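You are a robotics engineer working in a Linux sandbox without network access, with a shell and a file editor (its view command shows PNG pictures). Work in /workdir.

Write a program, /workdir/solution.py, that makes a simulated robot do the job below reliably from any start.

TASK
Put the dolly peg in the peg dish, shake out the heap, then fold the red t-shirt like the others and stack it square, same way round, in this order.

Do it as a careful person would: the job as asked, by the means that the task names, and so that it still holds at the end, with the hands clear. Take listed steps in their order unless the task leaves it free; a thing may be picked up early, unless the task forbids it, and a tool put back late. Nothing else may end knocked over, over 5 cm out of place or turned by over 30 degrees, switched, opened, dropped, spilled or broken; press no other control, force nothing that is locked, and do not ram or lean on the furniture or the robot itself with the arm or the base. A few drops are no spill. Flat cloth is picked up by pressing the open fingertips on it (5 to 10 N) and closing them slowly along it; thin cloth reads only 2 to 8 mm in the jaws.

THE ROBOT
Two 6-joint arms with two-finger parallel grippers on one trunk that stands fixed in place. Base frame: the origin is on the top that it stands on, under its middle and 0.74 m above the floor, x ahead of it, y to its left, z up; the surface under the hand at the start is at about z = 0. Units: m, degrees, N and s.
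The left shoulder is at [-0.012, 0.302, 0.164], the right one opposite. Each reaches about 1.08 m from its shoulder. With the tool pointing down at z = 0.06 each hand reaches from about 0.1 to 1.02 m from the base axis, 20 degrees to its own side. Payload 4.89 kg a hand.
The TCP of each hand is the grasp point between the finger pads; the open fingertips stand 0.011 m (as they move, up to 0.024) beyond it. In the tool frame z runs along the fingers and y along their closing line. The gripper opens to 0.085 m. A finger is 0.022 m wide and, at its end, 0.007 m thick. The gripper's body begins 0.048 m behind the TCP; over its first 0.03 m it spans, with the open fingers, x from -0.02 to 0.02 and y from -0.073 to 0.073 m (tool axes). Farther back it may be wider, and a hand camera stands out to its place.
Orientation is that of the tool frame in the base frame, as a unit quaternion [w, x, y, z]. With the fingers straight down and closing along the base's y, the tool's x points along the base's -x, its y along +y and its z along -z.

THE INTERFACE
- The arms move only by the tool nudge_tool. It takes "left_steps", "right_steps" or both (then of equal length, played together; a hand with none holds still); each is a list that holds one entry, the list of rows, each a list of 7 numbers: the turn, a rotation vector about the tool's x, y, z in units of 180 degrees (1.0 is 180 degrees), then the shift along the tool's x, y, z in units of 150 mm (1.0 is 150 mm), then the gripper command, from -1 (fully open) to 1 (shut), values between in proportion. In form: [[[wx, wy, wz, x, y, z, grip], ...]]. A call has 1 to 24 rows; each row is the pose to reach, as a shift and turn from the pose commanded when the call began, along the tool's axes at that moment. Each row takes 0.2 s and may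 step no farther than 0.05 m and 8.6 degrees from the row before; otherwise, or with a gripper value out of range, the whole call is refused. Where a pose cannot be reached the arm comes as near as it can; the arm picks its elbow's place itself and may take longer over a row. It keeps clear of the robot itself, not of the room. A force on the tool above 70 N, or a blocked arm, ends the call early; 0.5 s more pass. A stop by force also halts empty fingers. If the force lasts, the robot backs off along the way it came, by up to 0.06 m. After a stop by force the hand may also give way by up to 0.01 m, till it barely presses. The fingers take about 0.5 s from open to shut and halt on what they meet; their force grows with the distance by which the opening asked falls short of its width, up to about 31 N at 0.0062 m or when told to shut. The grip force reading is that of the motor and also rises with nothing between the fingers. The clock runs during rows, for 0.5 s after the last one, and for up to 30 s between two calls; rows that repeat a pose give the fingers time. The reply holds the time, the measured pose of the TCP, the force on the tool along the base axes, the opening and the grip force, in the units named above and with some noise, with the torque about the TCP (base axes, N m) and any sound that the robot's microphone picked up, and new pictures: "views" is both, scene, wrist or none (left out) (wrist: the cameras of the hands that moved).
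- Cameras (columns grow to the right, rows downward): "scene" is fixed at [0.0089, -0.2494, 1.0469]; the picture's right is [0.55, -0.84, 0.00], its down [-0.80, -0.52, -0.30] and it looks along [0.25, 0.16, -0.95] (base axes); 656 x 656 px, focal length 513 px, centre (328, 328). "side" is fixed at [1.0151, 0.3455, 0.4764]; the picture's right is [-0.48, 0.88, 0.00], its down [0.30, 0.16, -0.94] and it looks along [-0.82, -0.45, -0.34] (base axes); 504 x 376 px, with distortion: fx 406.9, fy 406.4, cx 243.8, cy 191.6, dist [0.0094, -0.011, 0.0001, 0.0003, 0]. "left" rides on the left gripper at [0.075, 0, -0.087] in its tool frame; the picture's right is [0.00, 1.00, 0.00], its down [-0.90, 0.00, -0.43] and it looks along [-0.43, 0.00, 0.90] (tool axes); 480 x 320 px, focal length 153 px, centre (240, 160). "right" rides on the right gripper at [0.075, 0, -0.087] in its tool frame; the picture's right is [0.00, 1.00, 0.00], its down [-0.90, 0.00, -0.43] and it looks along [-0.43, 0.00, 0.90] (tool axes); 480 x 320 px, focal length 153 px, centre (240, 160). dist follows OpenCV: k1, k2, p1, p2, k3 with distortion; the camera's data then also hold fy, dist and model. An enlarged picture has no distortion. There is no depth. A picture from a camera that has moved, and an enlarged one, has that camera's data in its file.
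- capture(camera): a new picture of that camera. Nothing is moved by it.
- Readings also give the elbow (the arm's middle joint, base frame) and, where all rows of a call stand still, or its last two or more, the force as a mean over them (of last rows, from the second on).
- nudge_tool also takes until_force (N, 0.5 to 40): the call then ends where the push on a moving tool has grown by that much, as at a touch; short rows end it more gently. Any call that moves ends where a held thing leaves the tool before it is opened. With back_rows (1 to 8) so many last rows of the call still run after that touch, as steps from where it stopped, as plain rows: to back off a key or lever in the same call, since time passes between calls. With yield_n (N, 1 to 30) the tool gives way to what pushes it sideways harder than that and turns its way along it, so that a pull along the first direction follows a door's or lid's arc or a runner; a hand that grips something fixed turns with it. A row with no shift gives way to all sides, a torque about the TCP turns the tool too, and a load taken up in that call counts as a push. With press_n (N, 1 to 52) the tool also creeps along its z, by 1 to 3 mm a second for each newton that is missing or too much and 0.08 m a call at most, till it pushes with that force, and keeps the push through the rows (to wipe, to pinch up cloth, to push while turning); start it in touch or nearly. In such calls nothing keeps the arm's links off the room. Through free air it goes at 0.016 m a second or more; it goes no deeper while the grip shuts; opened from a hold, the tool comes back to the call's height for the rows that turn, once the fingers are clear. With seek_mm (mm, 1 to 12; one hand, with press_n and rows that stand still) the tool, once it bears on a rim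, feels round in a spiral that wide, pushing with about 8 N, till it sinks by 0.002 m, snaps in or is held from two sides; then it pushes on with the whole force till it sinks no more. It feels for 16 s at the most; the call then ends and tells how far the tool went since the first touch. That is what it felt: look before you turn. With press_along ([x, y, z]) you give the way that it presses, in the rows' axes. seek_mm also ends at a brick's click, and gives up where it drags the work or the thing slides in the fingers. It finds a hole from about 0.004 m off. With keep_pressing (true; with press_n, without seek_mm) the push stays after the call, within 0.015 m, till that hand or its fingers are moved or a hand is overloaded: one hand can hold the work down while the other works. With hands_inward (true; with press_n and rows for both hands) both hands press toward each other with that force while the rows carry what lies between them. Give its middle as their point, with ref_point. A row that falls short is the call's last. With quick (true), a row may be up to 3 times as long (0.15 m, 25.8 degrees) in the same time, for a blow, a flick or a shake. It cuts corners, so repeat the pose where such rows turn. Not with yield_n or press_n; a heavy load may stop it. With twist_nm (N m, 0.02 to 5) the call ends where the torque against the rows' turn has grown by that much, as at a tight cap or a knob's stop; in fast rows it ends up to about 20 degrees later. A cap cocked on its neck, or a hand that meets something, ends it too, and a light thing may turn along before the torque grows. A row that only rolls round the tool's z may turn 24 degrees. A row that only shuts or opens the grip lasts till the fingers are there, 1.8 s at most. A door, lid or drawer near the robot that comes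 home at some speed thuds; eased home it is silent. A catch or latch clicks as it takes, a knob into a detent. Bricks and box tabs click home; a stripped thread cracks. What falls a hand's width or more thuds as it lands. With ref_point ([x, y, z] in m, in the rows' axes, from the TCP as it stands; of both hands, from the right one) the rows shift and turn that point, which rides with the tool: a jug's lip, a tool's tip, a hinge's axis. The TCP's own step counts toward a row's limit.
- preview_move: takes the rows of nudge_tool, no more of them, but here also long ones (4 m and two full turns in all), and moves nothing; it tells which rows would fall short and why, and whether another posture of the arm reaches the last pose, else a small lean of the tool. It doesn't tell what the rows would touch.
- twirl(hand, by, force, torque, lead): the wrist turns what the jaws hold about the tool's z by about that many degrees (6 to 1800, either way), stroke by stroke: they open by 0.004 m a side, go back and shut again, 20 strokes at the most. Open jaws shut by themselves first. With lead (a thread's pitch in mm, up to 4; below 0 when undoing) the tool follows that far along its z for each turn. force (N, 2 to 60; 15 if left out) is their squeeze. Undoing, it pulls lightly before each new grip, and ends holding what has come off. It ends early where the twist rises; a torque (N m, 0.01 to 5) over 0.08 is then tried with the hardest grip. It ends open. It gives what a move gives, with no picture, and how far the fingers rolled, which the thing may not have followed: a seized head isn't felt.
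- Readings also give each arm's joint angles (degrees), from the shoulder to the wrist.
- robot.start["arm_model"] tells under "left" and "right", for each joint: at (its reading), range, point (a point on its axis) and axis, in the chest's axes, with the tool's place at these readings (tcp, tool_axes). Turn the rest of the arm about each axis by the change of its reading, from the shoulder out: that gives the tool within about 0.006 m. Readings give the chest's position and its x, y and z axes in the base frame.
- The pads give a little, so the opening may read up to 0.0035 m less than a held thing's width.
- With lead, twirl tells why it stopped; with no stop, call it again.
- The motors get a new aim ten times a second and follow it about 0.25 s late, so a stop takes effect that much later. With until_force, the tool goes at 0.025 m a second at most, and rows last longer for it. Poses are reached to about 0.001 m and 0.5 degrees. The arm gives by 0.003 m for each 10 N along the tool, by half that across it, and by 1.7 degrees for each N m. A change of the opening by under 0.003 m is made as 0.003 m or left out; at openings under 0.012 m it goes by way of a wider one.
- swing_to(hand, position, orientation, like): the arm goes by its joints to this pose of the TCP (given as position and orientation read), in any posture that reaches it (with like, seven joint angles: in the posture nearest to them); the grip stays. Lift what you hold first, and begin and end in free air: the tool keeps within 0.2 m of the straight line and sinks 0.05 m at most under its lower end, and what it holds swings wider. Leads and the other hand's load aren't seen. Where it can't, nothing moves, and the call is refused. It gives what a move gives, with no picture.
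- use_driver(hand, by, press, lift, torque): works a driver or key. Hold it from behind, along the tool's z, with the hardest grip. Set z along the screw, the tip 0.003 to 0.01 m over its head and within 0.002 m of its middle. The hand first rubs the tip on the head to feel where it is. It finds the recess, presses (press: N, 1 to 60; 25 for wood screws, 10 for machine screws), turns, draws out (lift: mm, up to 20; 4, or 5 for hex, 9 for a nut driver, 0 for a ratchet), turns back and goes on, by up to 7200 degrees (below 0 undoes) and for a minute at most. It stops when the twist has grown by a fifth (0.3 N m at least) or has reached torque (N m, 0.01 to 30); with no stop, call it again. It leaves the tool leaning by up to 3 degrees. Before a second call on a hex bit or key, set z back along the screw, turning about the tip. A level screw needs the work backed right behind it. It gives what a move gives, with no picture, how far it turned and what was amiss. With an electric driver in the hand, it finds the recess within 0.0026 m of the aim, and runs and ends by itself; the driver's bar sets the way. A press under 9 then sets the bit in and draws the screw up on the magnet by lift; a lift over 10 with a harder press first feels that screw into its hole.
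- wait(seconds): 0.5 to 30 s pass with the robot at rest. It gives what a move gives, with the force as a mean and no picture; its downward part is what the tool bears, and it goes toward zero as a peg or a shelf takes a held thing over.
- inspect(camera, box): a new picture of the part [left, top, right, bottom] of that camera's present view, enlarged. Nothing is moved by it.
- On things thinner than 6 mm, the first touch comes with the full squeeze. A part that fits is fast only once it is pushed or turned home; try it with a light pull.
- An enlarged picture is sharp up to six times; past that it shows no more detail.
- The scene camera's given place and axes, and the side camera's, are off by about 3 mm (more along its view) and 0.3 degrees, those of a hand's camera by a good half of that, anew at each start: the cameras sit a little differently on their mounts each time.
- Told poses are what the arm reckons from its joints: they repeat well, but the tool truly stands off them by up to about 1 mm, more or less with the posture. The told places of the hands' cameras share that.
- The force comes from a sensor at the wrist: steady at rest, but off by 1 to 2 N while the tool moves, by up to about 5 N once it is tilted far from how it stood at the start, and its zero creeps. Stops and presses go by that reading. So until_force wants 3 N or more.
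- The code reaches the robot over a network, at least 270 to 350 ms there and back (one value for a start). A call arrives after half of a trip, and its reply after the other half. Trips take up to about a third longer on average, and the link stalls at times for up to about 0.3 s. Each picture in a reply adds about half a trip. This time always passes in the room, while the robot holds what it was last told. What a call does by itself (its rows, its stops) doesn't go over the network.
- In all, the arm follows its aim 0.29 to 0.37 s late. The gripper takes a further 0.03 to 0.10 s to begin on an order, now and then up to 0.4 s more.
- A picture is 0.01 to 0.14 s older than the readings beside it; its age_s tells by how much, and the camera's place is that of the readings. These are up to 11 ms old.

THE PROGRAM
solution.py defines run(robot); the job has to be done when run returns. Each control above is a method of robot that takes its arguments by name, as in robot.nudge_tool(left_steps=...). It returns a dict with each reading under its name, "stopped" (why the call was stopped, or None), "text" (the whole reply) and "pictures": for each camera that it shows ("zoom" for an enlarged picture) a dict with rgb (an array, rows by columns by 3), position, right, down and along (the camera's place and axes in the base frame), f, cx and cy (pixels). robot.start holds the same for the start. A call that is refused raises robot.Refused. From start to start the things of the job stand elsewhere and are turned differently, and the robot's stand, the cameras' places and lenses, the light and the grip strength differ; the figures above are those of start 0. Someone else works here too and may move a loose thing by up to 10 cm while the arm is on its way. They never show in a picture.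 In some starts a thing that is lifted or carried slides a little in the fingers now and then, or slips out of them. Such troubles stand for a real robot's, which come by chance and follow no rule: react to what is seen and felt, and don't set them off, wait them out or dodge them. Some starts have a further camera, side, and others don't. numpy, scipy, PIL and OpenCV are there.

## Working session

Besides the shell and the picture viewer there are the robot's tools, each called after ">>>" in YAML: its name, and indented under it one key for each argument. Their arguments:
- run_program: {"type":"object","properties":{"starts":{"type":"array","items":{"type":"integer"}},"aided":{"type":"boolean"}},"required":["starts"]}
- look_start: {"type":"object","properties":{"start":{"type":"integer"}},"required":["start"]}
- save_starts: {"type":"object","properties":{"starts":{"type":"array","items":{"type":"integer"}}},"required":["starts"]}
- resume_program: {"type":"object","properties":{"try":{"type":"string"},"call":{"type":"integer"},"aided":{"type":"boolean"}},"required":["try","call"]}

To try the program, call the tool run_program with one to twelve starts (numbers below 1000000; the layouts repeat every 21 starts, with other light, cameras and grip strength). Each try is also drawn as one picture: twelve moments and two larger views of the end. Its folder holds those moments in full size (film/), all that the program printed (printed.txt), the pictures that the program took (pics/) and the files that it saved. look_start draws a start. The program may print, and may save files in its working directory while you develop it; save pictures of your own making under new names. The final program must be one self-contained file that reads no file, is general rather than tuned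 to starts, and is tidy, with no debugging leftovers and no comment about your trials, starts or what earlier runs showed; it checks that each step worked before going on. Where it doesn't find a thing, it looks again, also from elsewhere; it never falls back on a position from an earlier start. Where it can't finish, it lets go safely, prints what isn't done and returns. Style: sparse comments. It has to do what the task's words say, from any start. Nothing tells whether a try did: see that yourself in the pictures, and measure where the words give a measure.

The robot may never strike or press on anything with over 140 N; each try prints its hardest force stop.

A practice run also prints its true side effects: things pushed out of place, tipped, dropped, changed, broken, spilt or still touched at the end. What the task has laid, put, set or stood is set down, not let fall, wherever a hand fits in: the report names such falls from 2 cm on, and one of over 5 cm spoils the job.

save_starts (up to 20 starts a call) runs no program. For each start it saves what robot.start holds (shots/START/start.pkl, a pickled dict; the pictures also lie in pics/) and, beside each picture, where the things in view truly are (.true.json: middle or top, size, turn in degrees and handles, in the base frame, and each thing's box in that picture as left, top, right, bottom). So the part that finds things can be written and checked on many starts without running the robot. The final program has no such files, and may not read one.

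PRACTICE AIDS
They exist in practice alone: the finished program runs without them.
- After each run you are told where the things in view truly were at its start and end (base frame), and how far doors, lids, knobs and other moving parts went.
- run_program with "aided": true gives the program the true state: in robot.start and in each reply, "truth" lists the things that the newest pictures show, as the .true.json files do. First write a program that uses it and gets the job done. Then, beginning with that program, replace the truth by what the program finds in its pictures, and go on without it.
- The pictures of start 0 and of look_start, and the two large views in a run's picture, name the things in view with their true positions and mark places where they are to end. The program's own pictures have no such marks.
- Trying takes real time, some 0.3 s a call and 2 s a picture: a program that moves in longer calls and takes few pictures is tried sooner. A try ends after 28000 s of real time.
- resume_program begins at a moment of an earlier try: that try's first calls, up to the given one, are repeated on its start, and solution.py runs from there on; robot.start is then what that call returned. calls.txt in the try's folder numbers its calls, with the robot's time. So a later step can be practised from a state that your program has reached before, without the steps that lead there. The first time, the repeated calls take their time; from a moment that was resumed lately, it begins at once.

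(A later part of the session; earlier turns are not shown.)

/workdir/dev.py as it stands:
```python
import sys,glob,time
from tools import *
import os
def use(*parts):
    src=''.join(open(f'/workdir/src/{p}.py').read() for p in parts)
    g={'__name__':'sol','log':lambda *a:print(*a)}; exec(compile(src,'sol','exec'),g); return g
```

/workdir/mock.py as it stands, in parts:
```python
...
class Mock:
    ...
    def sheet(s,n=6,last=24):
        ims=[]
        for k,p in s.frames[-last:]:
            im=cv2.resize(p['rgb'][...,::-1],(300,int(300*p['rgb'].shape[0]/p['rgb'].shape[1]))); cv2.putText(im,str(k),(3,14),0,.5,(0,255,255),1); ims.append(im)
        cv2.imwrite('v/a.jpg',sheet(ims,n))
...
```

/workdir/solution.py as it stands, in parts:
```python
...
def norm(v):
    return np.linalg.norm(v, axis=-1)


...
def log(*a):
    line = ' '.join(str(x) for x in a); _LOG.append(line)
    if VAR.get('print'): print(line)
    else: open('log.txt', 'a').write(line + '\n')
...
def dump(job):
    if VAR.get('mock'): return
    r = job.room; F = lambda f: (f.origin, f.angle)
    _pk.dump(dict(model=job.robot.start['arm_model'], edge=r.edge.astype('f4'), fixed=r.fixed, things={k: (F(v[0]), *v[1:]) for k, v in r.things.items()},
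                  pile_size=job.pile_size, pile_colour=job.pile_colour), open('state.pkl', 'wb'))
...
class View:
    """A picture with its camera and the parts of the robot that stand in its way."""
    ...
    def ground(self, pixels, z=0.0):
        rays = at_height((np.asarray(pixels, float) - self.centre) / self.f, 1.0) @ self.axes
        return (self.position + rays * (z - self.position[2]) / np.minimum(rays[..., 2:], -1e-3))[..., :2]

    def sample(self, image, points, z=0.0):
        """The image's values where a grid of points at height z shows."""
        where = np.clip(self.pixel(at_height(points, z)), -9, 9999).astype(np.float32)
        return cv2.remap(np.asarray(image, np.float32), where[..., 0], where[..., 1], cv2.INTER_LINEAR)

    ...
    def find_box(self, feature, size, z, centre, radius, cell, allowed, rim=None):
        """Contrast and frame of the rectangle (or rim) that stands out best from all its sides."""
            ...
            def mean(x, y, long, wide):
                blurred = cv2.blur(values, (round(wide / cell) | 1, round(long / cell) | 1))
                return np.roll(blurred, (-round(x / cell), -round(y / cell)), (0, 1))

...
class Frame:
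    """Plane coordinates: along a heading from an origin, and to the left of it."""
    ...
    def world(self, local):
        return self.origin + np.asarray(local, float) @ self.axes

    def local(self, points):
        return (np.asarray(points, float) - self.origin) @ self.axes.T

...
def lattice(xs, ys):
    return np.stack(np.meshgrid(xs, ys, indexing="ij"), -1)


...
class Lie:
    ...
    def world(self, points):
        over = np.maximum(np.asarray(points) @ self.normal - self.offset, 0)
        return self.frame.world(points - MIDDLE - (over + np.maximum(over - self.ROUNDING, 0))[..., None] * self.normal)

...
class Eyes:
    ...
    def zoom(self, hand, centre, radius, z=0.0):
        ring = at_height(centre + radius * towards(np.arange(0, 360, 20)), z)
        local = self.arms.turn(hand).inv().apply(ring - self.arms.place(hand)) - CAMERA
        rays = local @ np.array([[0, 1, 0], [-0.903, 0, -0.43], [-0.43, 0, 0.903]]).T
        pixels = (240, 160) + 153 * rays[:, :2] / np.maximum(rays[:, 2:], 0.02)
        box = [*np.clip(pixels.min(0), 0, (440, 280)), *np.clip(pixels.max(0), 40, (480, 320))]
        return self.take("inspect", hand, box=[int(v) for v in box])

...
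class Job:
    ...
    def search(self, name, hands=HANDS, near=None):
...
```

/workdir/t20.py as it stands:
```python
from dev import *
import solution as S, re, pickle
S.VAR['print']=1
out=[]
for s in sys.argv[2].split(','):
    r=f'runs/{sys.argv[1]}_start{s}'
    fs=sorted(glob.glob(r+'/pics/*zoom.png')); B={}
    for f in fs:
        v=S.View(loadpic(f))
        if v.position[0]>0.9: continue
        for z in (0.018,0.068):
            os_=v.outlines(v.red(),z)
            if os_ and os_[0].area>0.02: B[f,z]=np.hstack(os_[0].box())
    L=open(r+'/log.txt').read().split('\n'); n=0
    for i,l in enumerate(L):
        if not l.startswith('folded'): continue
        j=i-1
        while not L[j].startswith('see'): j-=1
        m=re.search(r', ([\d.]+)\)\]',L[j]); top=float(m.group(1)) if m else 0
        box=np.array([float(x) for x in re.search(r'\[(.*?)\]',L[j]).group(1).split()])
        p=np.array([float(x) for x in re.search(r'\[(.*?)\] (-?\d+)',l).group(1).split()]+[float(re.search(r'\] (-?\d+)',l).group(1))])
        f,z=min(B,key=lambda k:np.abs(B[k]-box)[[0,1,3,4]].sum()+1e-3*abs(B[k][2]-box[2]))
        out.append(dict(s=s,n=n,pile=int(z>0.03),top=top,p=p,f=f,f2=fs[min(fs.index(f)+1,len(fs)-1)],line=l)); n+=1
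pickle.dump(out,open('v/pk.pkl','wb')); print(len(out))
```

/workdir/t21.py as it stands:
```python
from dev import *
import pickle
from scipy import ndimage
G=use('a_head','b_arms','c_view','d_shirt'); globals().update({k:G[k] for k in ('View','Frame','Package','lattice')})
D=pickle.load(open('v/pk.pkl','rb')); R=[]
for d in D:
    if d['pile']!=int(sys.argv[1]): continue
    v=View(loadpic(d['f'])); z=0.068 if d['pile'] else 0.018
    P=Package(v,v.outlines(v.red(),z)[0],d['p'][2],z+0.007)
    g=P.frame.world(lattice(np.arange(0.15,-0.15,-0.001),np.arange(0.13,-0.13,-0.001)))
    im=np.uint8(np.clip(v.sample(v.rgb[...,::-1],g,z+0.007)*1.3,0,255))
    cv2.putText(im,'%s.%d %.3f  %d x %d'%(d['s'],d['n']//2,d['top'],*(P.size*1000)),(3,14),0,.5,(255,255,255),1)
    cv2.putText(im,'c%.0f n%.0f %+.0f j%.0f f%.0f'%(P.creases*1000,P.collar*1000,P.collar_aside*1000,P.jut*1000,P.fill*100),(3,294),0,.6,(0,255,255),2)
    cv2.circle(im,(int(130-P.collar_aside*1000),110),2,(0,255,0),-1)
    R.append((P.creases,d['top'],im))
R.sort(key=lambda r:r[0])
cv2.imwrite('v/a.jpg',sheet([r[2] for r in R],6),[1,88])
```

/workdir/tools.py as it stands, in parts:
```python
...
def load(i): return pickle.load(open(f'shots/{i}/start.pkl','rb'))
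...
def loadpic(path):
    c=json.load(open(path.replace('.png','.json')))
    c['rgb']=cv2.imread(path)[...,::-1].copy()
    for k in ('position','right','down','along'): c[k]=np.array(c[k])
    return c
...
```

View /workdir/v/b.jpg

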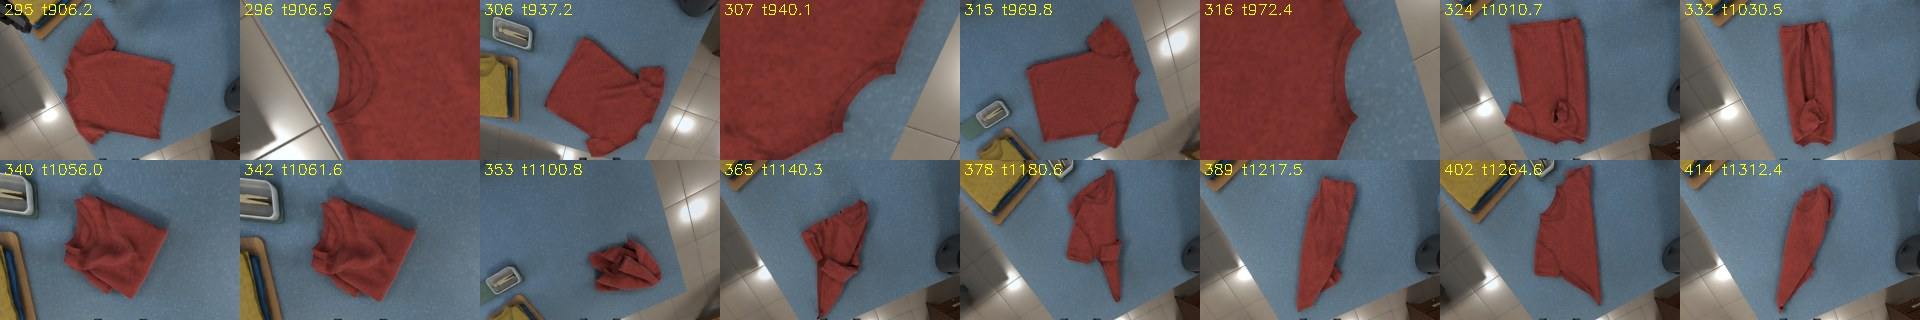

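View /workdir/v/a.jpg

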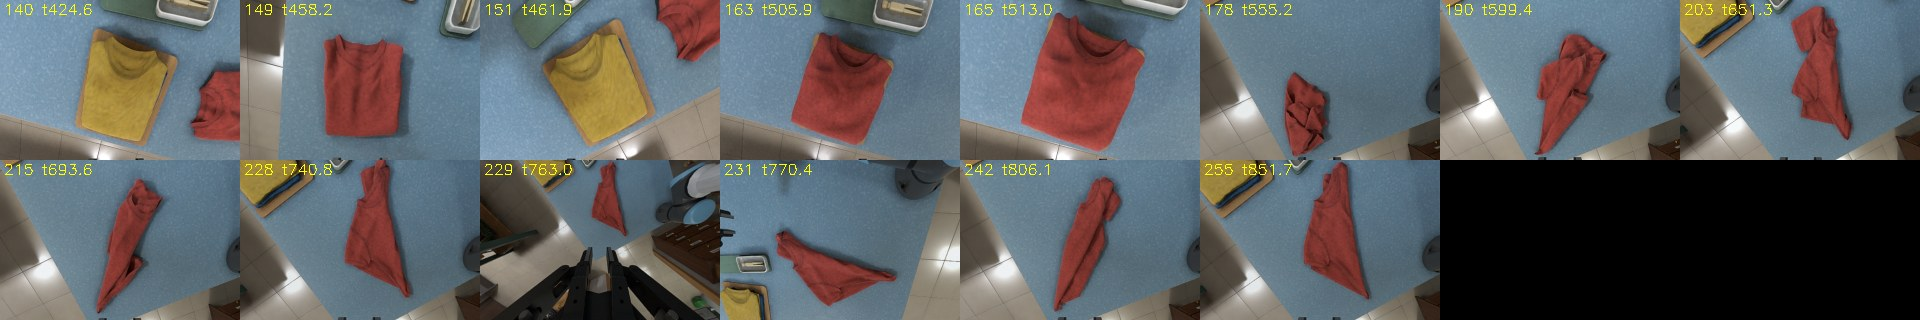

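```bash
cd /workdir && sed -i "s/cv2.putText(im,'%s.%d %.3f  %d x %d'%(d\['s'\],d\['n'\]\/\/2,d\['top'\],/cv2.putText(im,'%s.%d  %d x %d'%(d['s'],d['n'],/; s/R.sort(key=lambda r:r\[0\])//" t21.py && python3 t20.py 020 1000,1001,1002,1003,1004,1005,1006,1007,1008,1009,1010,1011 && python3 t21.py 0 && cp v/a.jpg v/b.jpg && python3 t21.py 1
```

```text
38
```

View /workdir/v/a.jpg

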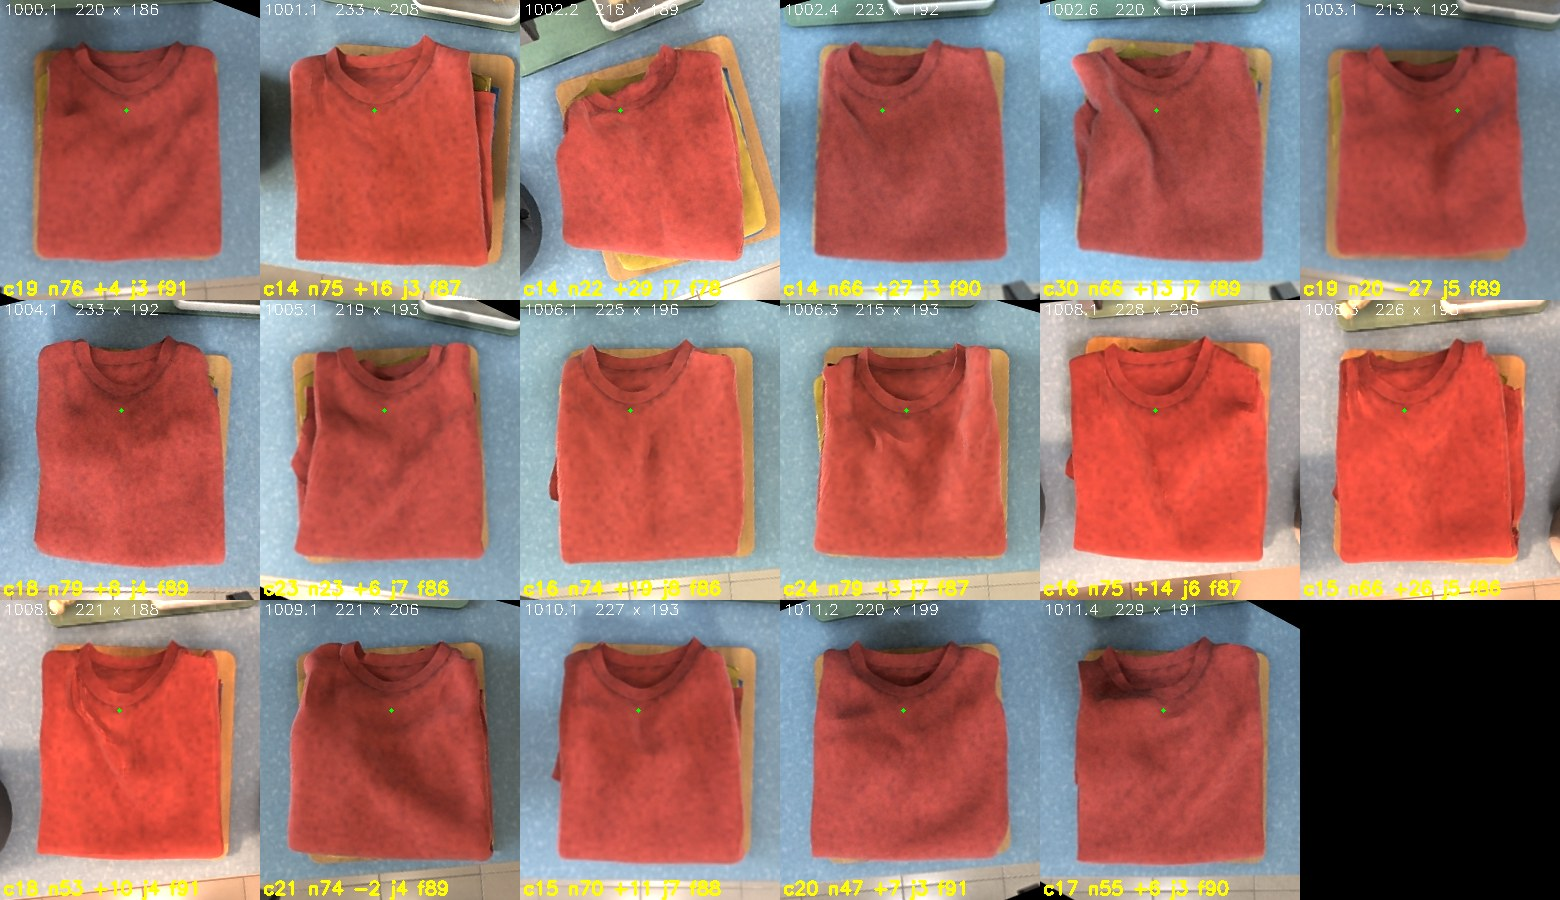

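View /workdir/v/b.jpg

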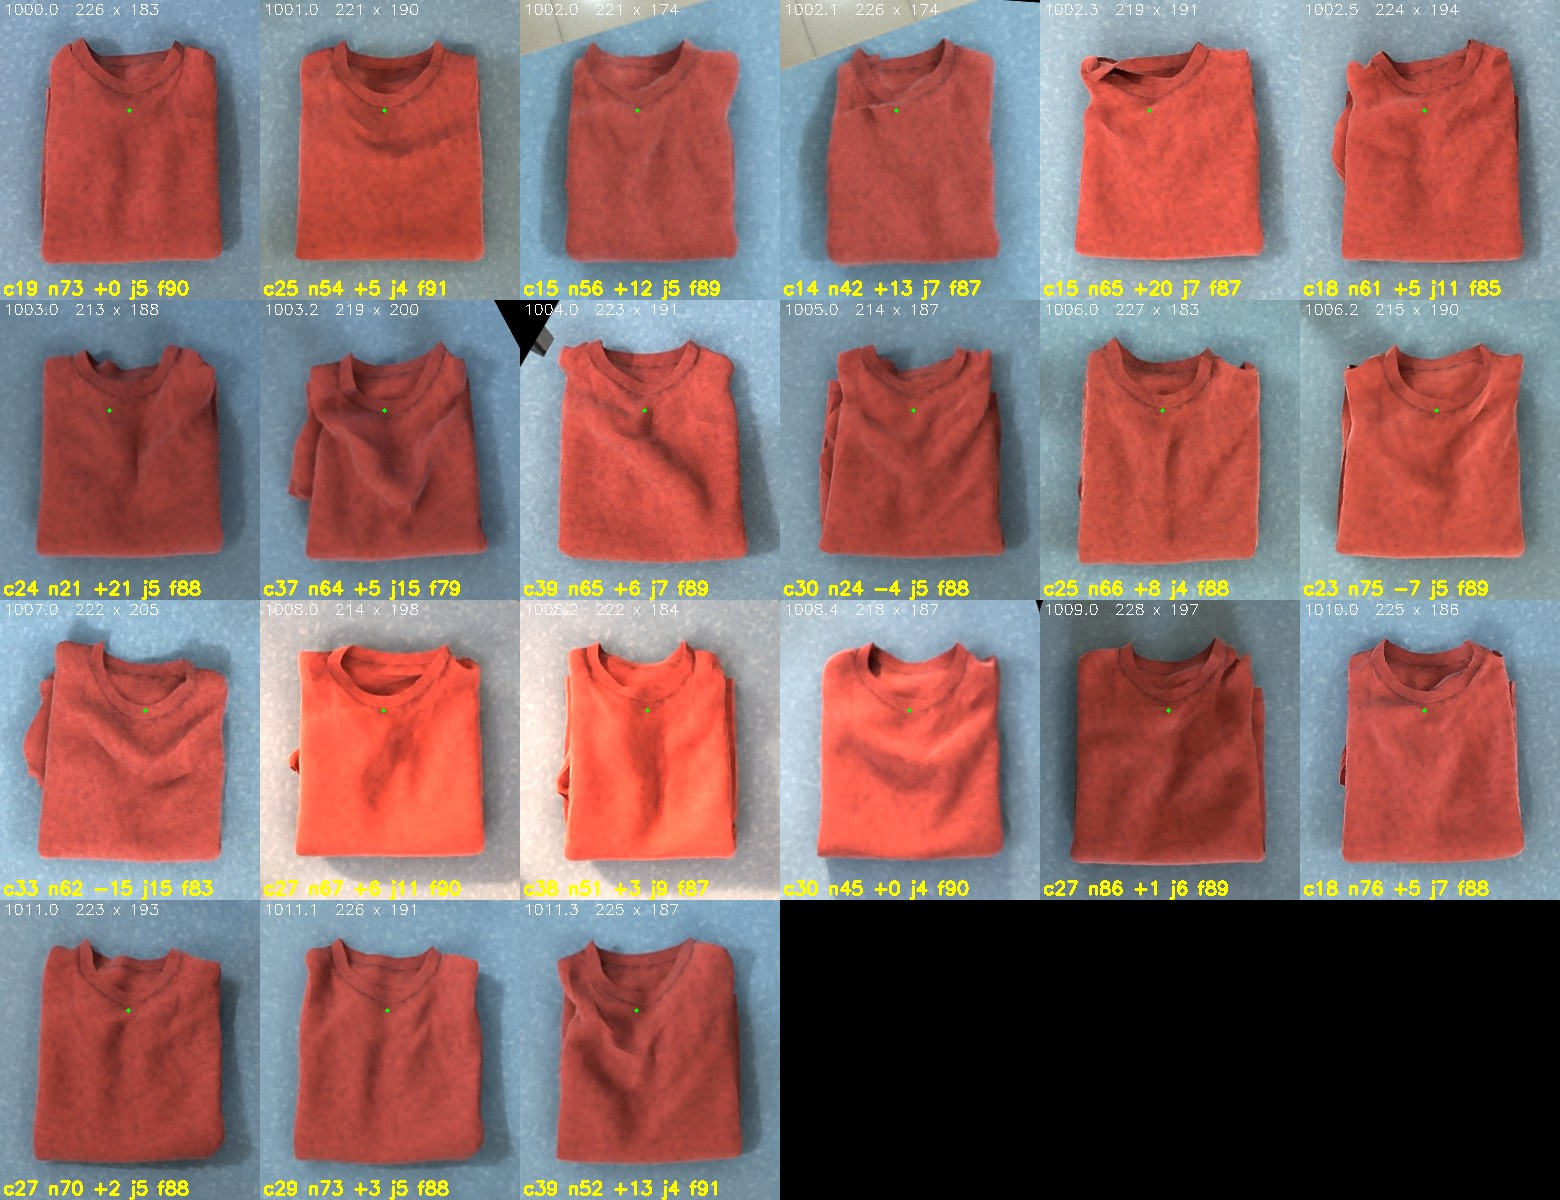

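```bash
cd /workdir && cat > t28.py <<'EOF'
import re,sys,glob,numpy as np
def parse(d):
    steps=[]
    for l in open(d+'/log.txt').read().split('\n'):
        if l.startswith('see'):
            m=re.search(r'see (\d+) \[(.*?)\] ([\d.]+)',l); steps.append(dict(d=d[5:],t=int(m[1]),box=[float(x) for x in m[2].split()],a=float(m[3]),act=[],F=9,e=9,face=0,L=[]))
        elif steps:
            s=steps[-1]; s['L'].append(l)
            if l.startswith('   fit'): w=l.split(); s.update(fit=float(w[1]),F=float(w[3]),e=float(w[5]),lie=[float(x) for x in re.search(r'\[(.*?)\]',l)[1].split()])
            elif l.startswith('lay'):
                m=re.search(r'lay \[(.*?)\] (-?\d+) ([\d.]+) -> \[(.*?)\] ([\d.]+) (-?\d) (-?\d+)',l)
                s.update(mid=[float(x) for x in m[1].split()],l0=float(m[2]),w=float(m[3]),site=[float(x) for x in m[4].split()],ang=float(m[5]),order=int(m[6]),l1=float(m[7]))
            elif l.startswith('REACH'): m=re.search(r'\[(.*?)\] face (-?\d)',l); s.update(reach=[float(x) for x in m[1].split()],face=int(m[2]))
            elif l.startswith('trail'): s['p']=[float(x) for x in re.search(r'\[(.*?)\]',l)[1].split()]; s['act'].append('trail')
            elif 'DROPPED' in l: s['act'].append('D')
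            elif l and not l.startswith(' '): s['act'].append(l.split()[0])
    return steps
if __name__=='__main__':
  R=[]
  for d in sorted(glob.glob('runs/01[89]_start*')+glob.glob('runs/020_start*')):
    S=parse(d)
    for a,b in zip(S,S[1:]):
        if 'facing' in a['act'] and 'w' in a and 'D' not in a['act']:
            kept=1 if np.sin(np.radians(a['l0']-a['lie'][2]))>0 else -1
            turn=a['l1']-a['l0']
            R.append((kept!=a['order'],a['w'],turn,b['F'],b['e'],min(b.get('reach',[0])),a['order'],a['face'],b['face'],kept))
  R=np.array(R,float)
  for flip in (0,1):
    for lo,hi in ((0,0.275),(0.275,0.298),(0.298,0.34)):
      for o in (1,-1):
        r=R[(R[:,0]==flip)&(R[:,1]>=lo)&(R[:,1]<hi)&(R[:,6]==o)]
        if len(r): print('flip',flip,'w',lo,hi,'order',o,'n',len(r),'e<.02 %.2f  e>.04 %.2f'%((r[:,4]<0.02).mean(),(r[:,4]>0.04).mean()),'reach %.3f'%np.median(r[:,5]),'face as planned %.2f'%np.mean((r[:,8]==r[:,7]*(1-2*flip))[r[:,8]!=0]))
  for r in R[R[:,4]>0.04]: print(r.round(3).tolist())
EOF
python3 t28.py
cat > t29.py <<'EOF'
from dev import *
import solution as S, pickle, re
S.log=lambda *a:None
ims=[]
for d in sorted(glob.glob('runs/015_start*')+glob.glob('runs/020_start*')):
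    L=open(d+'/log.txt').read()
    m=re.findall(r'dish score [\d.]+ \[(.*?)\] ([\d.]+)\n   peg score ([\d.]+) \[(.*?)\] ([\d.-]+)',L)
    print(d[5:],[(x[2],np.round(S.Frame([float(v) for v in x[0].split()],float(x[1])).local([float(v) for v in x[3].split()]),3).tolist()) for x in m])
EOF
python3 t29.py
```

```text
015_start0 [('0.09', [-0.017, 0.027]), ('0.27', [0.002, -0.005])]
015_start1 [('0.07', [0.051, -0.007]), ('0.25', [0.002, -0.001])]
015_start10 [('0.09', [-0.018, -0.026]), ('0.27', [-0.001, 0.002])]
015_start12 [('0.06', [0.002, -0.0]), ('0.23', [-0.004, 0.001])]
015_start14 [('0.09', [-0.023, -0.002]), ('0.18', [-0.006, 0.001])]
015_start17 [('0.09', [0.02, 0.001]), ('0.24', [-0.001, -0.0])]
015_start2 [('0.10', [-0.014, -0.001]), ('0.24', [-0.004, -0.0])]
015_start20 [('0.09', [-0.014, -0.027]), ('0.26', [0.001, -0.002])]
015_start3 [('0.11', [-0.007, -0.0]), ('0.27', [0.001, 0.001])]
015_start5 [('0.09', [0.017, 0.03]), ('0.08', [-0.057, 0.004]), ('0.14', [-0.017, 0.001]), ('0.19', [0.001, -0.004])]
015_start6 [('0.09', [0.025, -0.001]), ('0.26', [0.0, 0.002])]
015_start8 [('0.09', [0.019, -0.029]), ('0.24', [-0.0, 0.002])]
020_start1000 [('0.09', [-0.024, 0.002]), ('0.21', [-0.004, -0.002]), ('0.22', [-0.003, -0.0])]
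020_start1001 [('0.11', [-0.021, 0.001]), ('0.24', [-0.008, -0.002]), ('0.23', [-0.009, -0.001])]
020_start1002 [('0.09', [-0.009, -0.0]), ('0.20', [0.001, -0.001]), ('0.23', [0.002, -0.002])]
020_start1003 [('0.10', [-0.016, 0.001]), ('0.25', [0.0, 0.001]), ('0.24', [0.001, 0.001])]
020_start1004 [('0.12', [-0.067, 0.009]), ('0.26', [0.001, -0.002]), ('0.24', [0.001, -0.003])]
020_start1005 [('0.09', [-0.028, -0.001]), ('0.23', [-0.001, -0.0]), ('0.23', [-0.002, -0.0])]
020_start1006 [('0.09', [0.015, -0.002]), ('0.24', [0.003, 0.0]), ('0.21', [0.001, -0.001])]
020_start1007 [('0.10', [0.019, -0.027]), ('0.24', [-0.0, -0.001]), ('0.29', [0.001, -0.0])]
020_start1008 [('0.12', [-0.013, 0.021]), ('0.14', [-0.017, 0.024])]
020_start1009 [('0.09', [-0.02, -0.007]), ('0.19', [0.004, 0.003]), ('0.18', [0.004, 0.001])]
020_start1010 [('0.08', [0.011, 0.001]), ('0.24', [-0.003, -0.002]), ('0.24', [-0.003, -0.002])]
020_start1011 [('0.09', [-0.033, 0.0]), ('0.28', [0.001, 0.002]), ('0.28', [0.0, 0.002])]Traceback (most recent call last):
  File "/workdir/t28.py", line 21, in <module>
    S=parse(d)
  File "/workdir/t28.py", line 13, in parse
    elif l.startswith('REACH'): m=re.search(r'\[(.*?)\] face (-?\d)',l); s.update(reach=[float(x) for x in m[1].split()],face=int(m[2]))
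                                                                                                           ~^^^
TypeError: 'NoneType' object is not subscriptable
```

```bash
cd /workdir && sed -i "s/runs\/01\[89\]_start/runs\/019_start/" t28.py && python3 t28.py; cat > t29.py <<'EOF'
from dev import *
import solution as S, pickle, re
from scipy import ndimage
S.log=lambda *a:None
ims=[];out=[]
for d in sorted(glob.glob('runs/015_start*')+glob.glob('runs/020_start*')):
    fs=sorted(glob.glob(d+'/pics/*zoom.png')); fs=fs[:9]+(fs[-1:] if '020' in d else [])
    L=open(d+'/log.txt').read()
    m=re.findall(r'dish score [\d.]+ \[(.*?)\] ([\d.]+)\n   peg score ([\d.]+) \[(.*?)\] ([\d.-]+)',L)
    c=np.array([float(v) for v in m[-1][0].split()])
    for f in fs:
        v=S.View(loadpic(f)); mid=v.ground(v.size/2,0.03)
        if S.norm(mid-c)>0.05 or v.position[2]>0.33: continue
        sc,dish=v.find_box(v.r,S.DISH,0.03,c,0.12,0.001,lambda p:np.ones(p.shape[:-1],bool),0.005)
        if sc<0.17: continue
        g=dish.world(S.lattice(np.arange(-65,66),np.arange(-36,37))/1000)
        out.append((d[5:],f,dish.origin,dish.angle))
        im=np.uint8(v.sample(v.rgb[...,::-1],g,0.022)); ims.append((im,v.sample(v.r-v.b,g,0.022),v.sample(v.g-v.b,g,0.022),d[5:8]+d[14:]))
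pickle.dump(ims,open('v/dish.pkl','wb')); print(len(ims))
EOF
python3 t29.py; cat > t30.py <<'EOF'
from dev import *
import pickle
ims=[]
for im,rb,gb,n in pickle.load(open('v/dish.pkl','rb')):
    inner=cv2.blur(rb,(7,61))[45:86,18:55]; base=np.percentile(rb[6:-6,4:-4],25)
    s=inner.max()-base
    im=cv2.resize(im,None,fx=1.4,fy=1.4); cv2.putText(im,'%.2f'%s,(3,14),0,.55,(0,0,255),2); cv2.putText(im,n,(3,178),0,.45,(0,255,255),1); ims.append((s,im))
ims.sort(key=lambda x:x[0])
cv2.imwrite('v/a.jpg',sheet([i for _,i in ims],16),[1,88])
EOF
python3 t30.py
```

```text
flip 0 w 0 0.275 order 1 n 7 e<.02 0.71  e>.04 0.00 reach 0.184 face as planned 0.86
flip 0 w 0 0.275 order -1 n 2 e<.02 1.00  e>.04 0.00 reach 0.179 face as planned 1.00
flip 0 w 0.275 0.298 order 1 n 20 e<.02 0.90  e>.04 0.00 reach 0.209 face as planned 1.00
flip 0 w 0.275 0.298 order -1 n 7 e<.02 1.00  e>.04 0.00 reach 0.203 face as planned 1.00
flip 0 w 0.298 0.34 order 1 n 25 e<.02 0.96  e>.04 0.04 reach 0.221 face as planned 0.96
flip 0 w 0.298 0.34 order -1 n 4 e<.02 1.00  e>.04 0.00 reach 0.195 face as planned 1.00
flip 1 w 0 0.275 order 1 n 1 e<.02 0.00  e>.04 0.00 reach 0.184 face as planned 1.00
flip 1 w 0 0.275 order -1 n 3 e<.02 0.00  e>.04 0.67 reach 0.000 face as planned 1.00
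flip 1 w 0.275 0.298 order 1 n 8 e<.02 0.12  e>.04 0.12 reach 0.215 face as planned 1.00
flip 1 w 0.275 0.298 order -1 n 5 e<.02 0.60  e>.04 0.40 reach 0.227 face as planned 0.60
flip 1 w 0.298 0.34 order 1 n 20 e<.02 0.40  e>.04 0.50 reach 0.221 face as planned 0.65
flip 1 w 0.298 0.34 order -1 n 11 e<.02 0.64  e>.04 0.27 reach 0.220 face as planned 0.82
[1.0, 0.27, 36.0, 0.25, 0.088, 0.0, -1.0, 1.0, 0.0, 1.0]
[1.0, 0.319, 92.0, 0.17, 0.075, 0.214, 1.0, 1.0, -1.0, -1.0]
[1.0, 0.284, -84.0, 0.13, 0.052, 0.232, -1.0, 1.0, 1.0, 1.0]
[1.0, 0.311, 116.0, 0.2, 0.071, 0.0, 1.0, 1.0, 0.0, -1.0]
[1.0, 0.302, -109.0, 0.17, 0.06, 0.224, -1.0, 1.0, 1.0, 1.0]
[1.0, 0.316, 94.0, 0.16, 0.062, 0.196, 1.0, 1.0, 1.0, -1.0]
[1.0, 0.309, 94.0, 0.25, 0.076, 0.0, 1.0, 1.0, 0.0, -1.0]
[1.0, 0.321, 16.0, 0.16, 0.073, 0.225, 1.0, 1.0, -1.0, -1.0]
[0.0, 0.329, 0.0, 0.1, 0.053, 0.237, 1.0, -1.0, 1.0, 1.0]
[1.0, 0.326, 90.0, 0.08, 0.043, 0.233, 1.0, 1.0, -1.0, -1.0]
[1.0, 0.279, 16.0, 0.21, 0.076, 0.0, 1.0, 1.0, 0.0, -1.0]
[1.0, 0.308, 21.0, 0.18, 0.068, 0.195, 1.0, 1.0, 1.0, -1.0]
[1.0, 0.311, 83.0, 0.17, 0.074, 0.237, 1.0, 1.0, -1.0, -1.0]
[1.0, 0.307, 19.0, 0.2, 0.077, 0.0, 1.0, 1.0, 0.0, -1.0]
[1.0, 0.299, -84.0, 0.14, 0.059, 0.22, -1.0, 1.0, 1.0, 1.0]
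[1.0, 0.311, -14.0, 0.15, 0.069, 0.238, 1.0, 1.0, -1.0, -1.0]
[1.0, 0.307, 83.0, 0.14, 0.054, 0.177, -1.0, 1.0, -1.0, 1.0]
[1.0, 0.289, 30.0, 0.15, 0.061, 0.224, -1.0, 1.0, 1.0, 1.0]
[1.0, 0.245, -94.0, 0.21, 0.051, 0.0, -1.0, 1.0, 0.0, 1.0]
81
```

View /workdir/v/a.jpg

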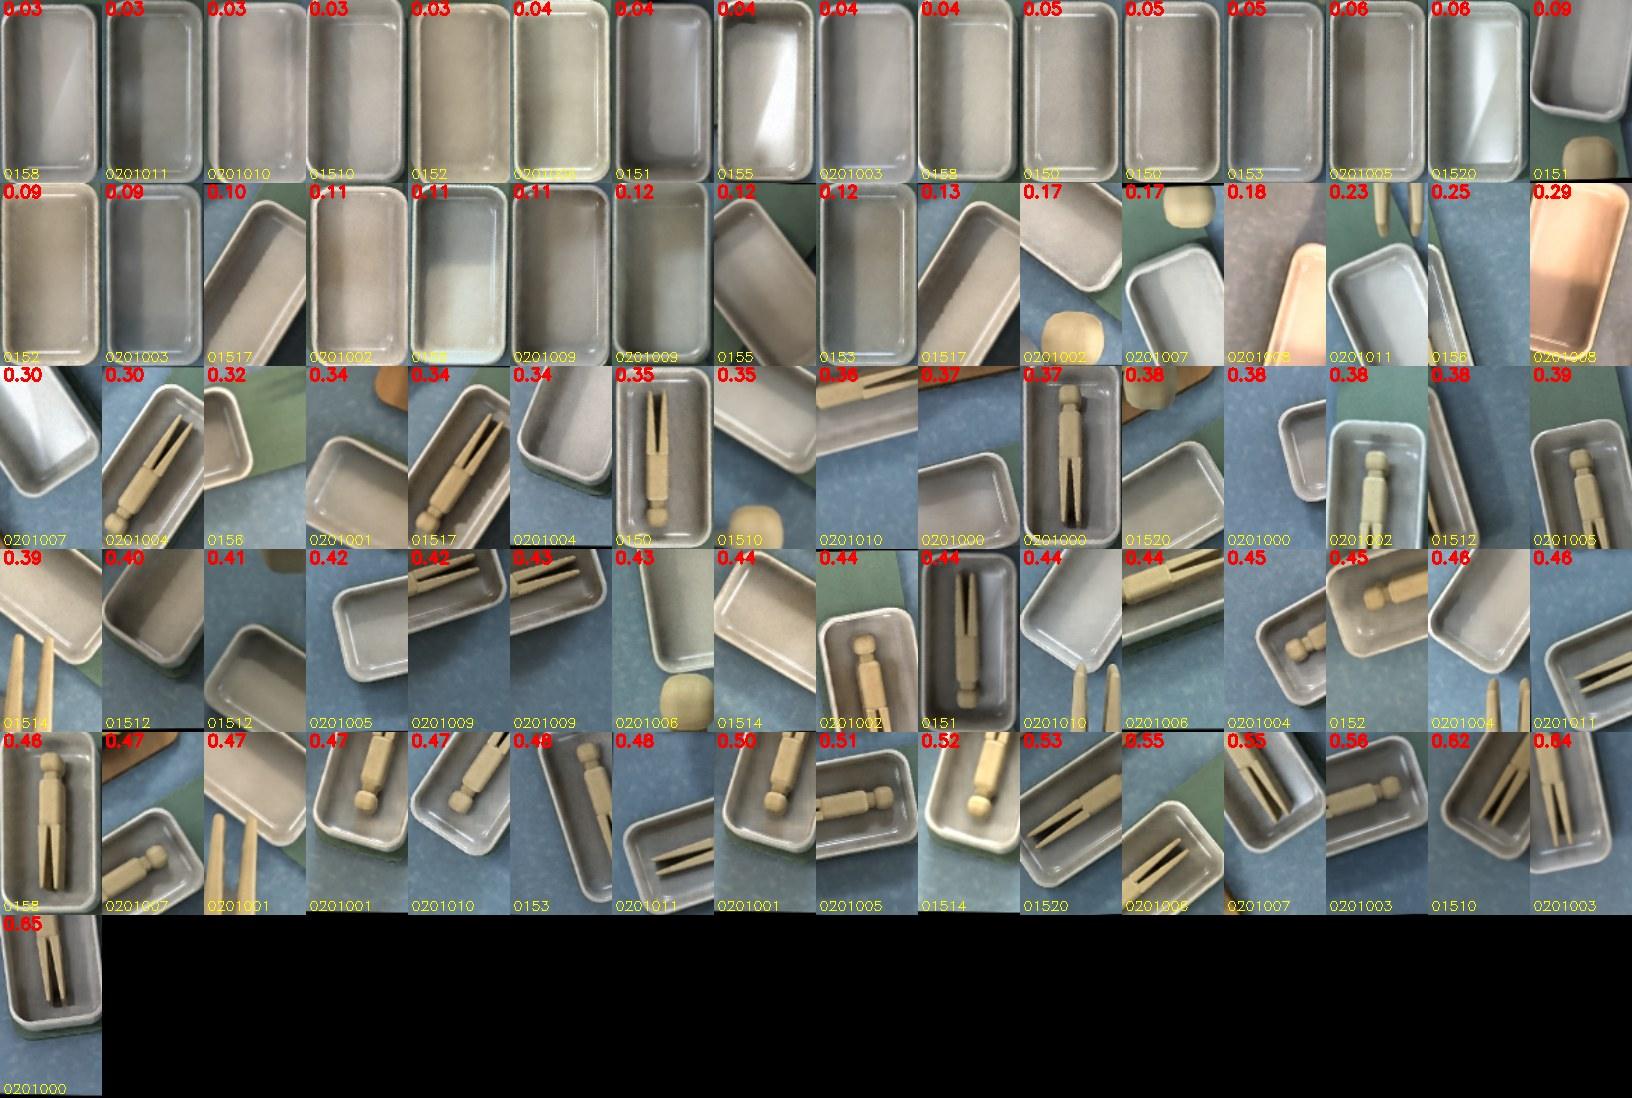

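```bash
cd /workdir && python3 - <<'EOF'
s=open('t29.py').read()
a=s.index("        sc,dish=");b=s.index("        g=dish")
s=s[:a]+"        dish=S.Frame(c,float(m[-1][1]))\n"+s[b:]
s=s.replace("g,0.022","g,0.025")
open('t29.py','w').write(s)
EOF
python3 t29.py; cat > t30.py <<'EOF'
from dev import *
import pickle
ims=[]
for im,rb,gb,n in pickle.load(open('v/dish.pkl','rb')):
    S=[]
    for ft in (gb,rb):
        ft=ft[11:-11,11:-11]
        S.append(cv2.blur(ft,(7,41))[20:-20,3:-3].max()-np.median(ft))
    im=cv2.resize(im,None,fx=1.4,fy=1.4); cv2.putText(im,'%.2f %.2f'%tuple(S),(3,14),0,.5,(0,0,255),2); cv2.putText(im,n,(3,178),0,.45,(0,255,255),1); ims.append((S[0],im))
ims.sort(key=lambda x:x[0])
cv2.imwrite('v/a.jpg',sheet([i for _,i in ims],17),[1,88])
EOF
python3 t30.py
```

```text
81
```

View /workdir/v/a.jpg

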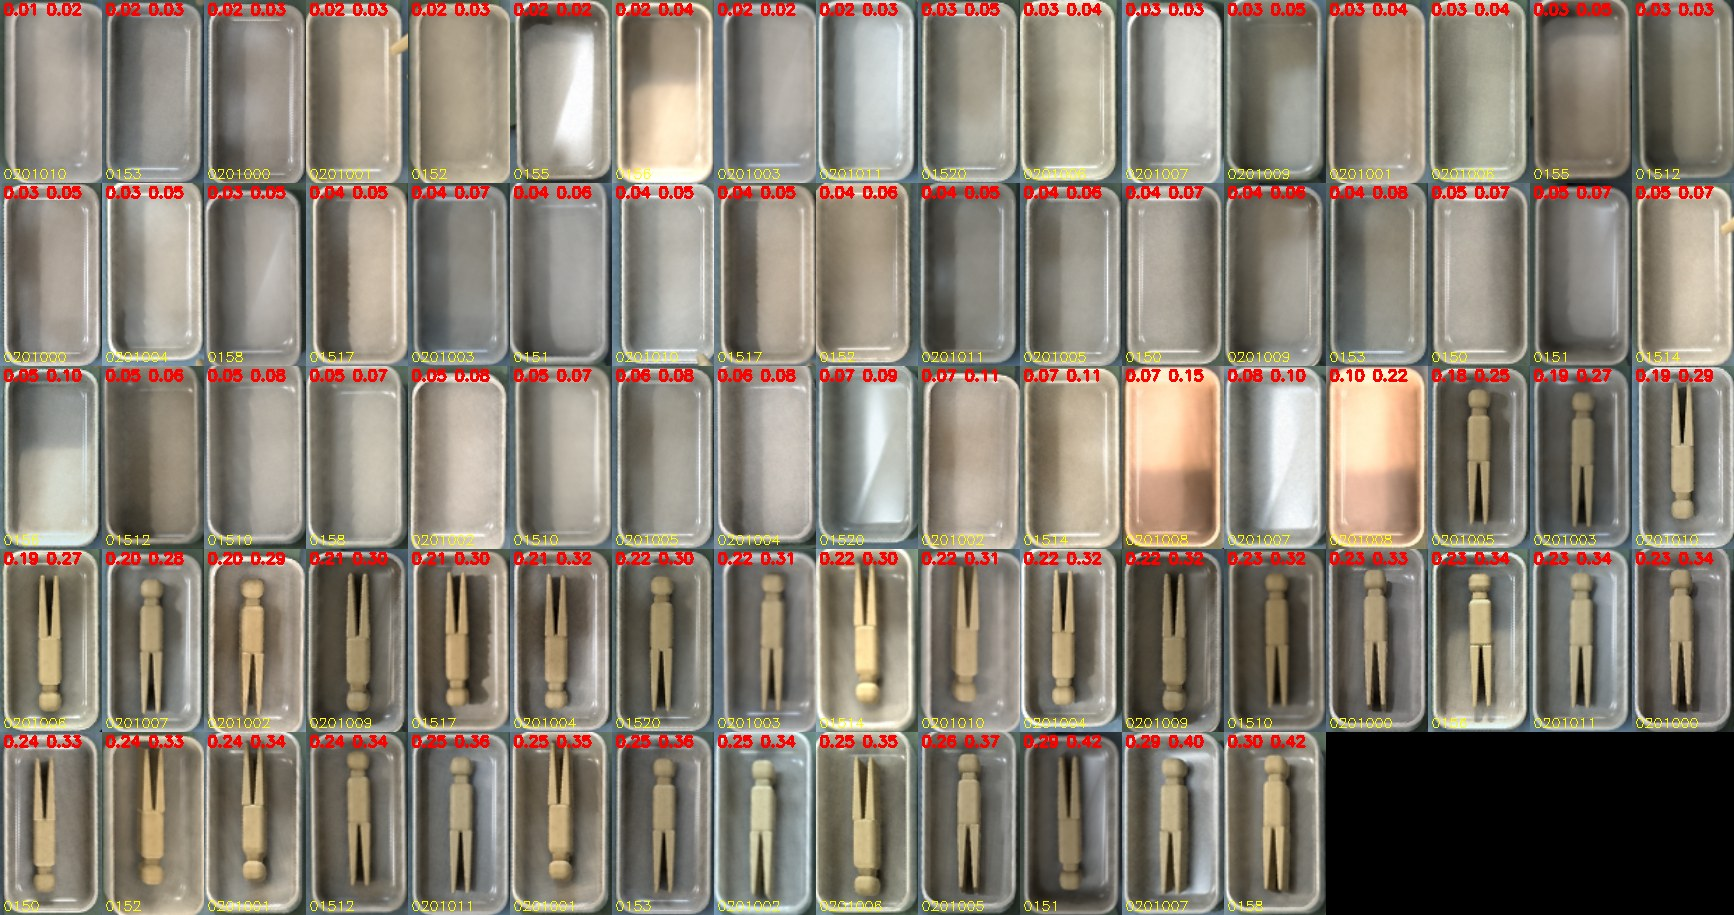

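```bash
cd /workdir && cat > t31.py <<'EOF'
from t28 import *
R=[];C=[];T=[]
for d in sorted(glob.glob('runs/019_start*')+glob.glob('runs/020_start*')):
    S=parse(d)
    for i,(a,b) in enumerate(zip(S,S[1:])):
        if 'ends' in a['act'] and 'D' not in a['act'] and 'trail' in b['act']:
            u=np.array([np.cos(np.radians(a['l1'])),np.sin(np.radians(a['l1']))])
            dist=min(np.linalg.norm(np.array(b['p'])-a['site']-k*0.245*u) for k in (1,-1))
            seq=''.join({'trail':'t','ends':'E','hem':'H','shoulder':'S','REACH':'R'}.get((s['act'] or '?')[0],'?') for s in S[i+2:i+10])
            R.append((dist,b['a'],b['fit'],seq,a['d'],b['t']))
        if 'trail' in a['act'] and 'D' not in a['act']:
            prev=(S[i-1]['act'] or ['-'])[0] if i else '-'
            T.append((prev,a['a'],b['box'][3],b['a']))
    st=None
    for s in S:
        for l in s['L']:
            if l.startswith('strip'): st=[float(x) for x in re.search(r'\[(.*?)\]',l)[1].split()]; wd=[float(x) for x in re.findall(r'\[(.*?)\]',l)[1].split()]
            if l.startswith('halve'): hv=[float(x) for x in re.search(r'\[(.*?)\]',l)[1].split()]
            m=re.search(r'jut ([\d.]+) collar ([\d.]+) (-?[\d.]+) creases',l)
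            if m and float(m[2])>0.04: C.append((len(re.findall(r'\[(.*?)\]',l)[-1].split())>6,st[0],st[1],hv[1],hv[3],float(m[3]),float(m[1])))
for r in sorted(R): print('%.2f a%.3f f%.2f %s %s %d'%r)
for p in ('trail','ends','-','folded','hem'):
    t=np.array([x[1:] for x in T if x[0]==p]); 
    if len(t): print(p,len(t),t.mean(0).round(3),'long %.2f'%(t[:,1]>0.45).mean(), 'area>.056 %.2f'%(t[:,2]>0.056).mean())
C=np.array(C,float); np.set_printoptions(suppress=True); print(C.round(3))
for k in (0,1):
    c=C[C[:,0]==k]; A=np.c_[c[:,1:5],np.ones(len(c))]; print(np.linalg.lstsq(A,c[:,5],rcond=None)[0].round(4),c[:,5].mean())
EOF
python3 t31.py
```

```text
0.00 a0.054 f0.49 ES?????? 019_start28 250
0.01 a0.075 f0.13 EtES???? 020_start1003 583
0.01 a0.056 f0.39 ESStES?? 019_start35 713
0.01 a0.075 f0.10  020_start1007 1466
0.01 a0.075 f0.17 ttES???? 020_start1005 1098
0.01 a0.072 f0.16 EtEtES?? 019_start34 437
0.01 a0.062 f0.27 ES?????? 020_start1003 654
0.01 a0.061 f0.32 ttES???? 019_start35 101
0.01 a0.058 f0.41 ES???? 020_start1003 1249
0.02 a0.060 f0.37 EtES???? 019_start34 509
0.02 a0.073 f0.15 ESSSStES 020_start1006 575
0.02 a0.078 f0.09 ES?????? 019_start30 1048
0.02 a0.062 f0.30 EtESSSSt 020_start1006 496
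0.02 a0.081 f0.07 EtEtES?? 020_start1003 1098
0.02 a0.075 f0.11 tEH?H??H 020_start1002 126
0.02 a0.079 f0.06 tEHSH??? 019_start25 101
0.02 a0.067 f0.20 EtESHHHt 020_start1005 303
0.02 a0.079 f0.10 EH?????? 019_start26 134
0.03 a0.068 f0.20 EtES???? 020_start1003 1173
0.03 a0.062 f0.32 EtEtES?S 020_start1011 516
0.03 a0.066 f0.22 ES?S???? 020_start1011 690
0.03 a0.087 f0.07 tES?ttES 020_start1007 367
0.03 a0.061 f0.31 ES?H???H 019_start36 464
0.03 a0.077 f0.12 EtESStES 019_start35 638
0.03 a0.055 f0.48 EtEtEtES 020_start1003 1023
0.03 a0.058 f0.41 ESHHHtEH 020_start1005 371
0.03 a0.076 f0.14 EHHtEttt 019_start41 255
0.03 a0.061 f0.34 EtES?S?? 020_start1011 602
0.04 a0.080 f0.11 ES?????? 019_start34 591
0.04 a0.058 f0.40 ES?????? 019_start31 486
0.04 a0.071 f0.15 tEH????? 019_start26 626
trail 88 [0.049 0.45  0.054] long 0.58 area>.056 0.34
ends 35 [0.062 0.482 0.052] long 0.91 area>.056 0.23
- 24 [0.029 0.426 0.054] long 0.38 area>.056 0.38
folded 27 [0.053 0.318 0.042] long 0.00 area>.056 0.00
hem 4 [0.112 0.462 0.059] long 0.75 area>.056 0.75
[[ 0.    -0.009  0.528  0.002  3.615  0.     0.005]
 [ 1.    -0.009  0.528  0.002  3.615  0.004  0.003]
 [ 0.    -0.007  0.532 -0.006  0.37   0.005  0.004]
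 [ 1.    -0.007  0.532 -0.006  0.37   0.016  0.003]
 [ 0.    -0.015  1.625  0.003  4.685  0.012  0.005]
 [ 0.    -0.015  1.625  0.003  4.685  0.013  0.006]
 [ 0.    -0.011  1.488 -0.002  0.711  0.021  0.007]
 [ 1.    -0.011  1.488 -0.002  0.711  0.027  0.003]
 [ 0.    -0.011 -0.007 -0.003 -4.673  0.005  0.011]
 [ 1.    -0.011 -0.007 -0.003 -4.673  0.013  0.007]
 [ 0.    -0.008 -1.108 -0.002 -4.92   0.005  0.016]
 [ 0.     0.003 -1.292 -0.005  4.504  0.005  0.007]
 [ 1.     0.003 -1.292 -0.005  4.504  0.008  0.004]
 [ 0.    -0.006  0.279 -0.003  4.324  0.008  0.004]
 [ 1.    -0.006  0.279 -0.003  4.324  0.019  0.008]
 [ 0.    -0.002 -1.093  0.001 -4.553 -0.007  0.005]
 [ 1.    -0.002 -1.093  0.001 -4.553  0.003  0.007]
 [ 0.     0.003 -1.406  0.    11.481 -0.015  0.015]
 [ 0.    -0.009  0.939 -0.007  0.468  0.006  0.011]
 [ 1.    -0.009  0.939 -0.007  0.468  0.014  0.006]
 [ 0.    -0.009  0.087 -0.002 -0.39   0.003  0.009]
 [ 1.    -0.009  0.087 -0.002 -0.39   0.026  0.005]
 [ 0.    -0.015  1.194  0.003  1.414  0.     0.004]
 [ 1.    -0.015  1.194  0.003  1.414  0.01   0.004]
 [ 0.    -0.012  0.4   -0.001 -0.85   0.001  0.006]
 [ 1.    -0.012  0.4   -0.001 -0.85  -0.002  0.004]
 [ 0.    -0.005 -0.637  0.     2.471  0.005  0.007]
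 [ 1.    -0.005 -0.637  0.     2.471  0.011  0.007]
 [ 0.    -0.01   1.335 -0.003  5.64   0.002  0.005]
 [ 0.    -0.01   1.335 -0.003  5.64   0.003  0.006]
 [ 1.    -0.01   1.335 -0.003  5.64   0.007  0.003]
 [ 0.    -0.007  0.647 -0.003  0.043  0.013  0.004]
 [ 1.    -0.007  0.647 -0.003  0.043  0.006  0.003]]
[ 0.356   0.0064 -0.2928 -0.0007  0.006 ] 0.004473684210526316
[ 0.015   0.0027 -0.8674 -0.0001  0.0092] 0.011571428571428575
```

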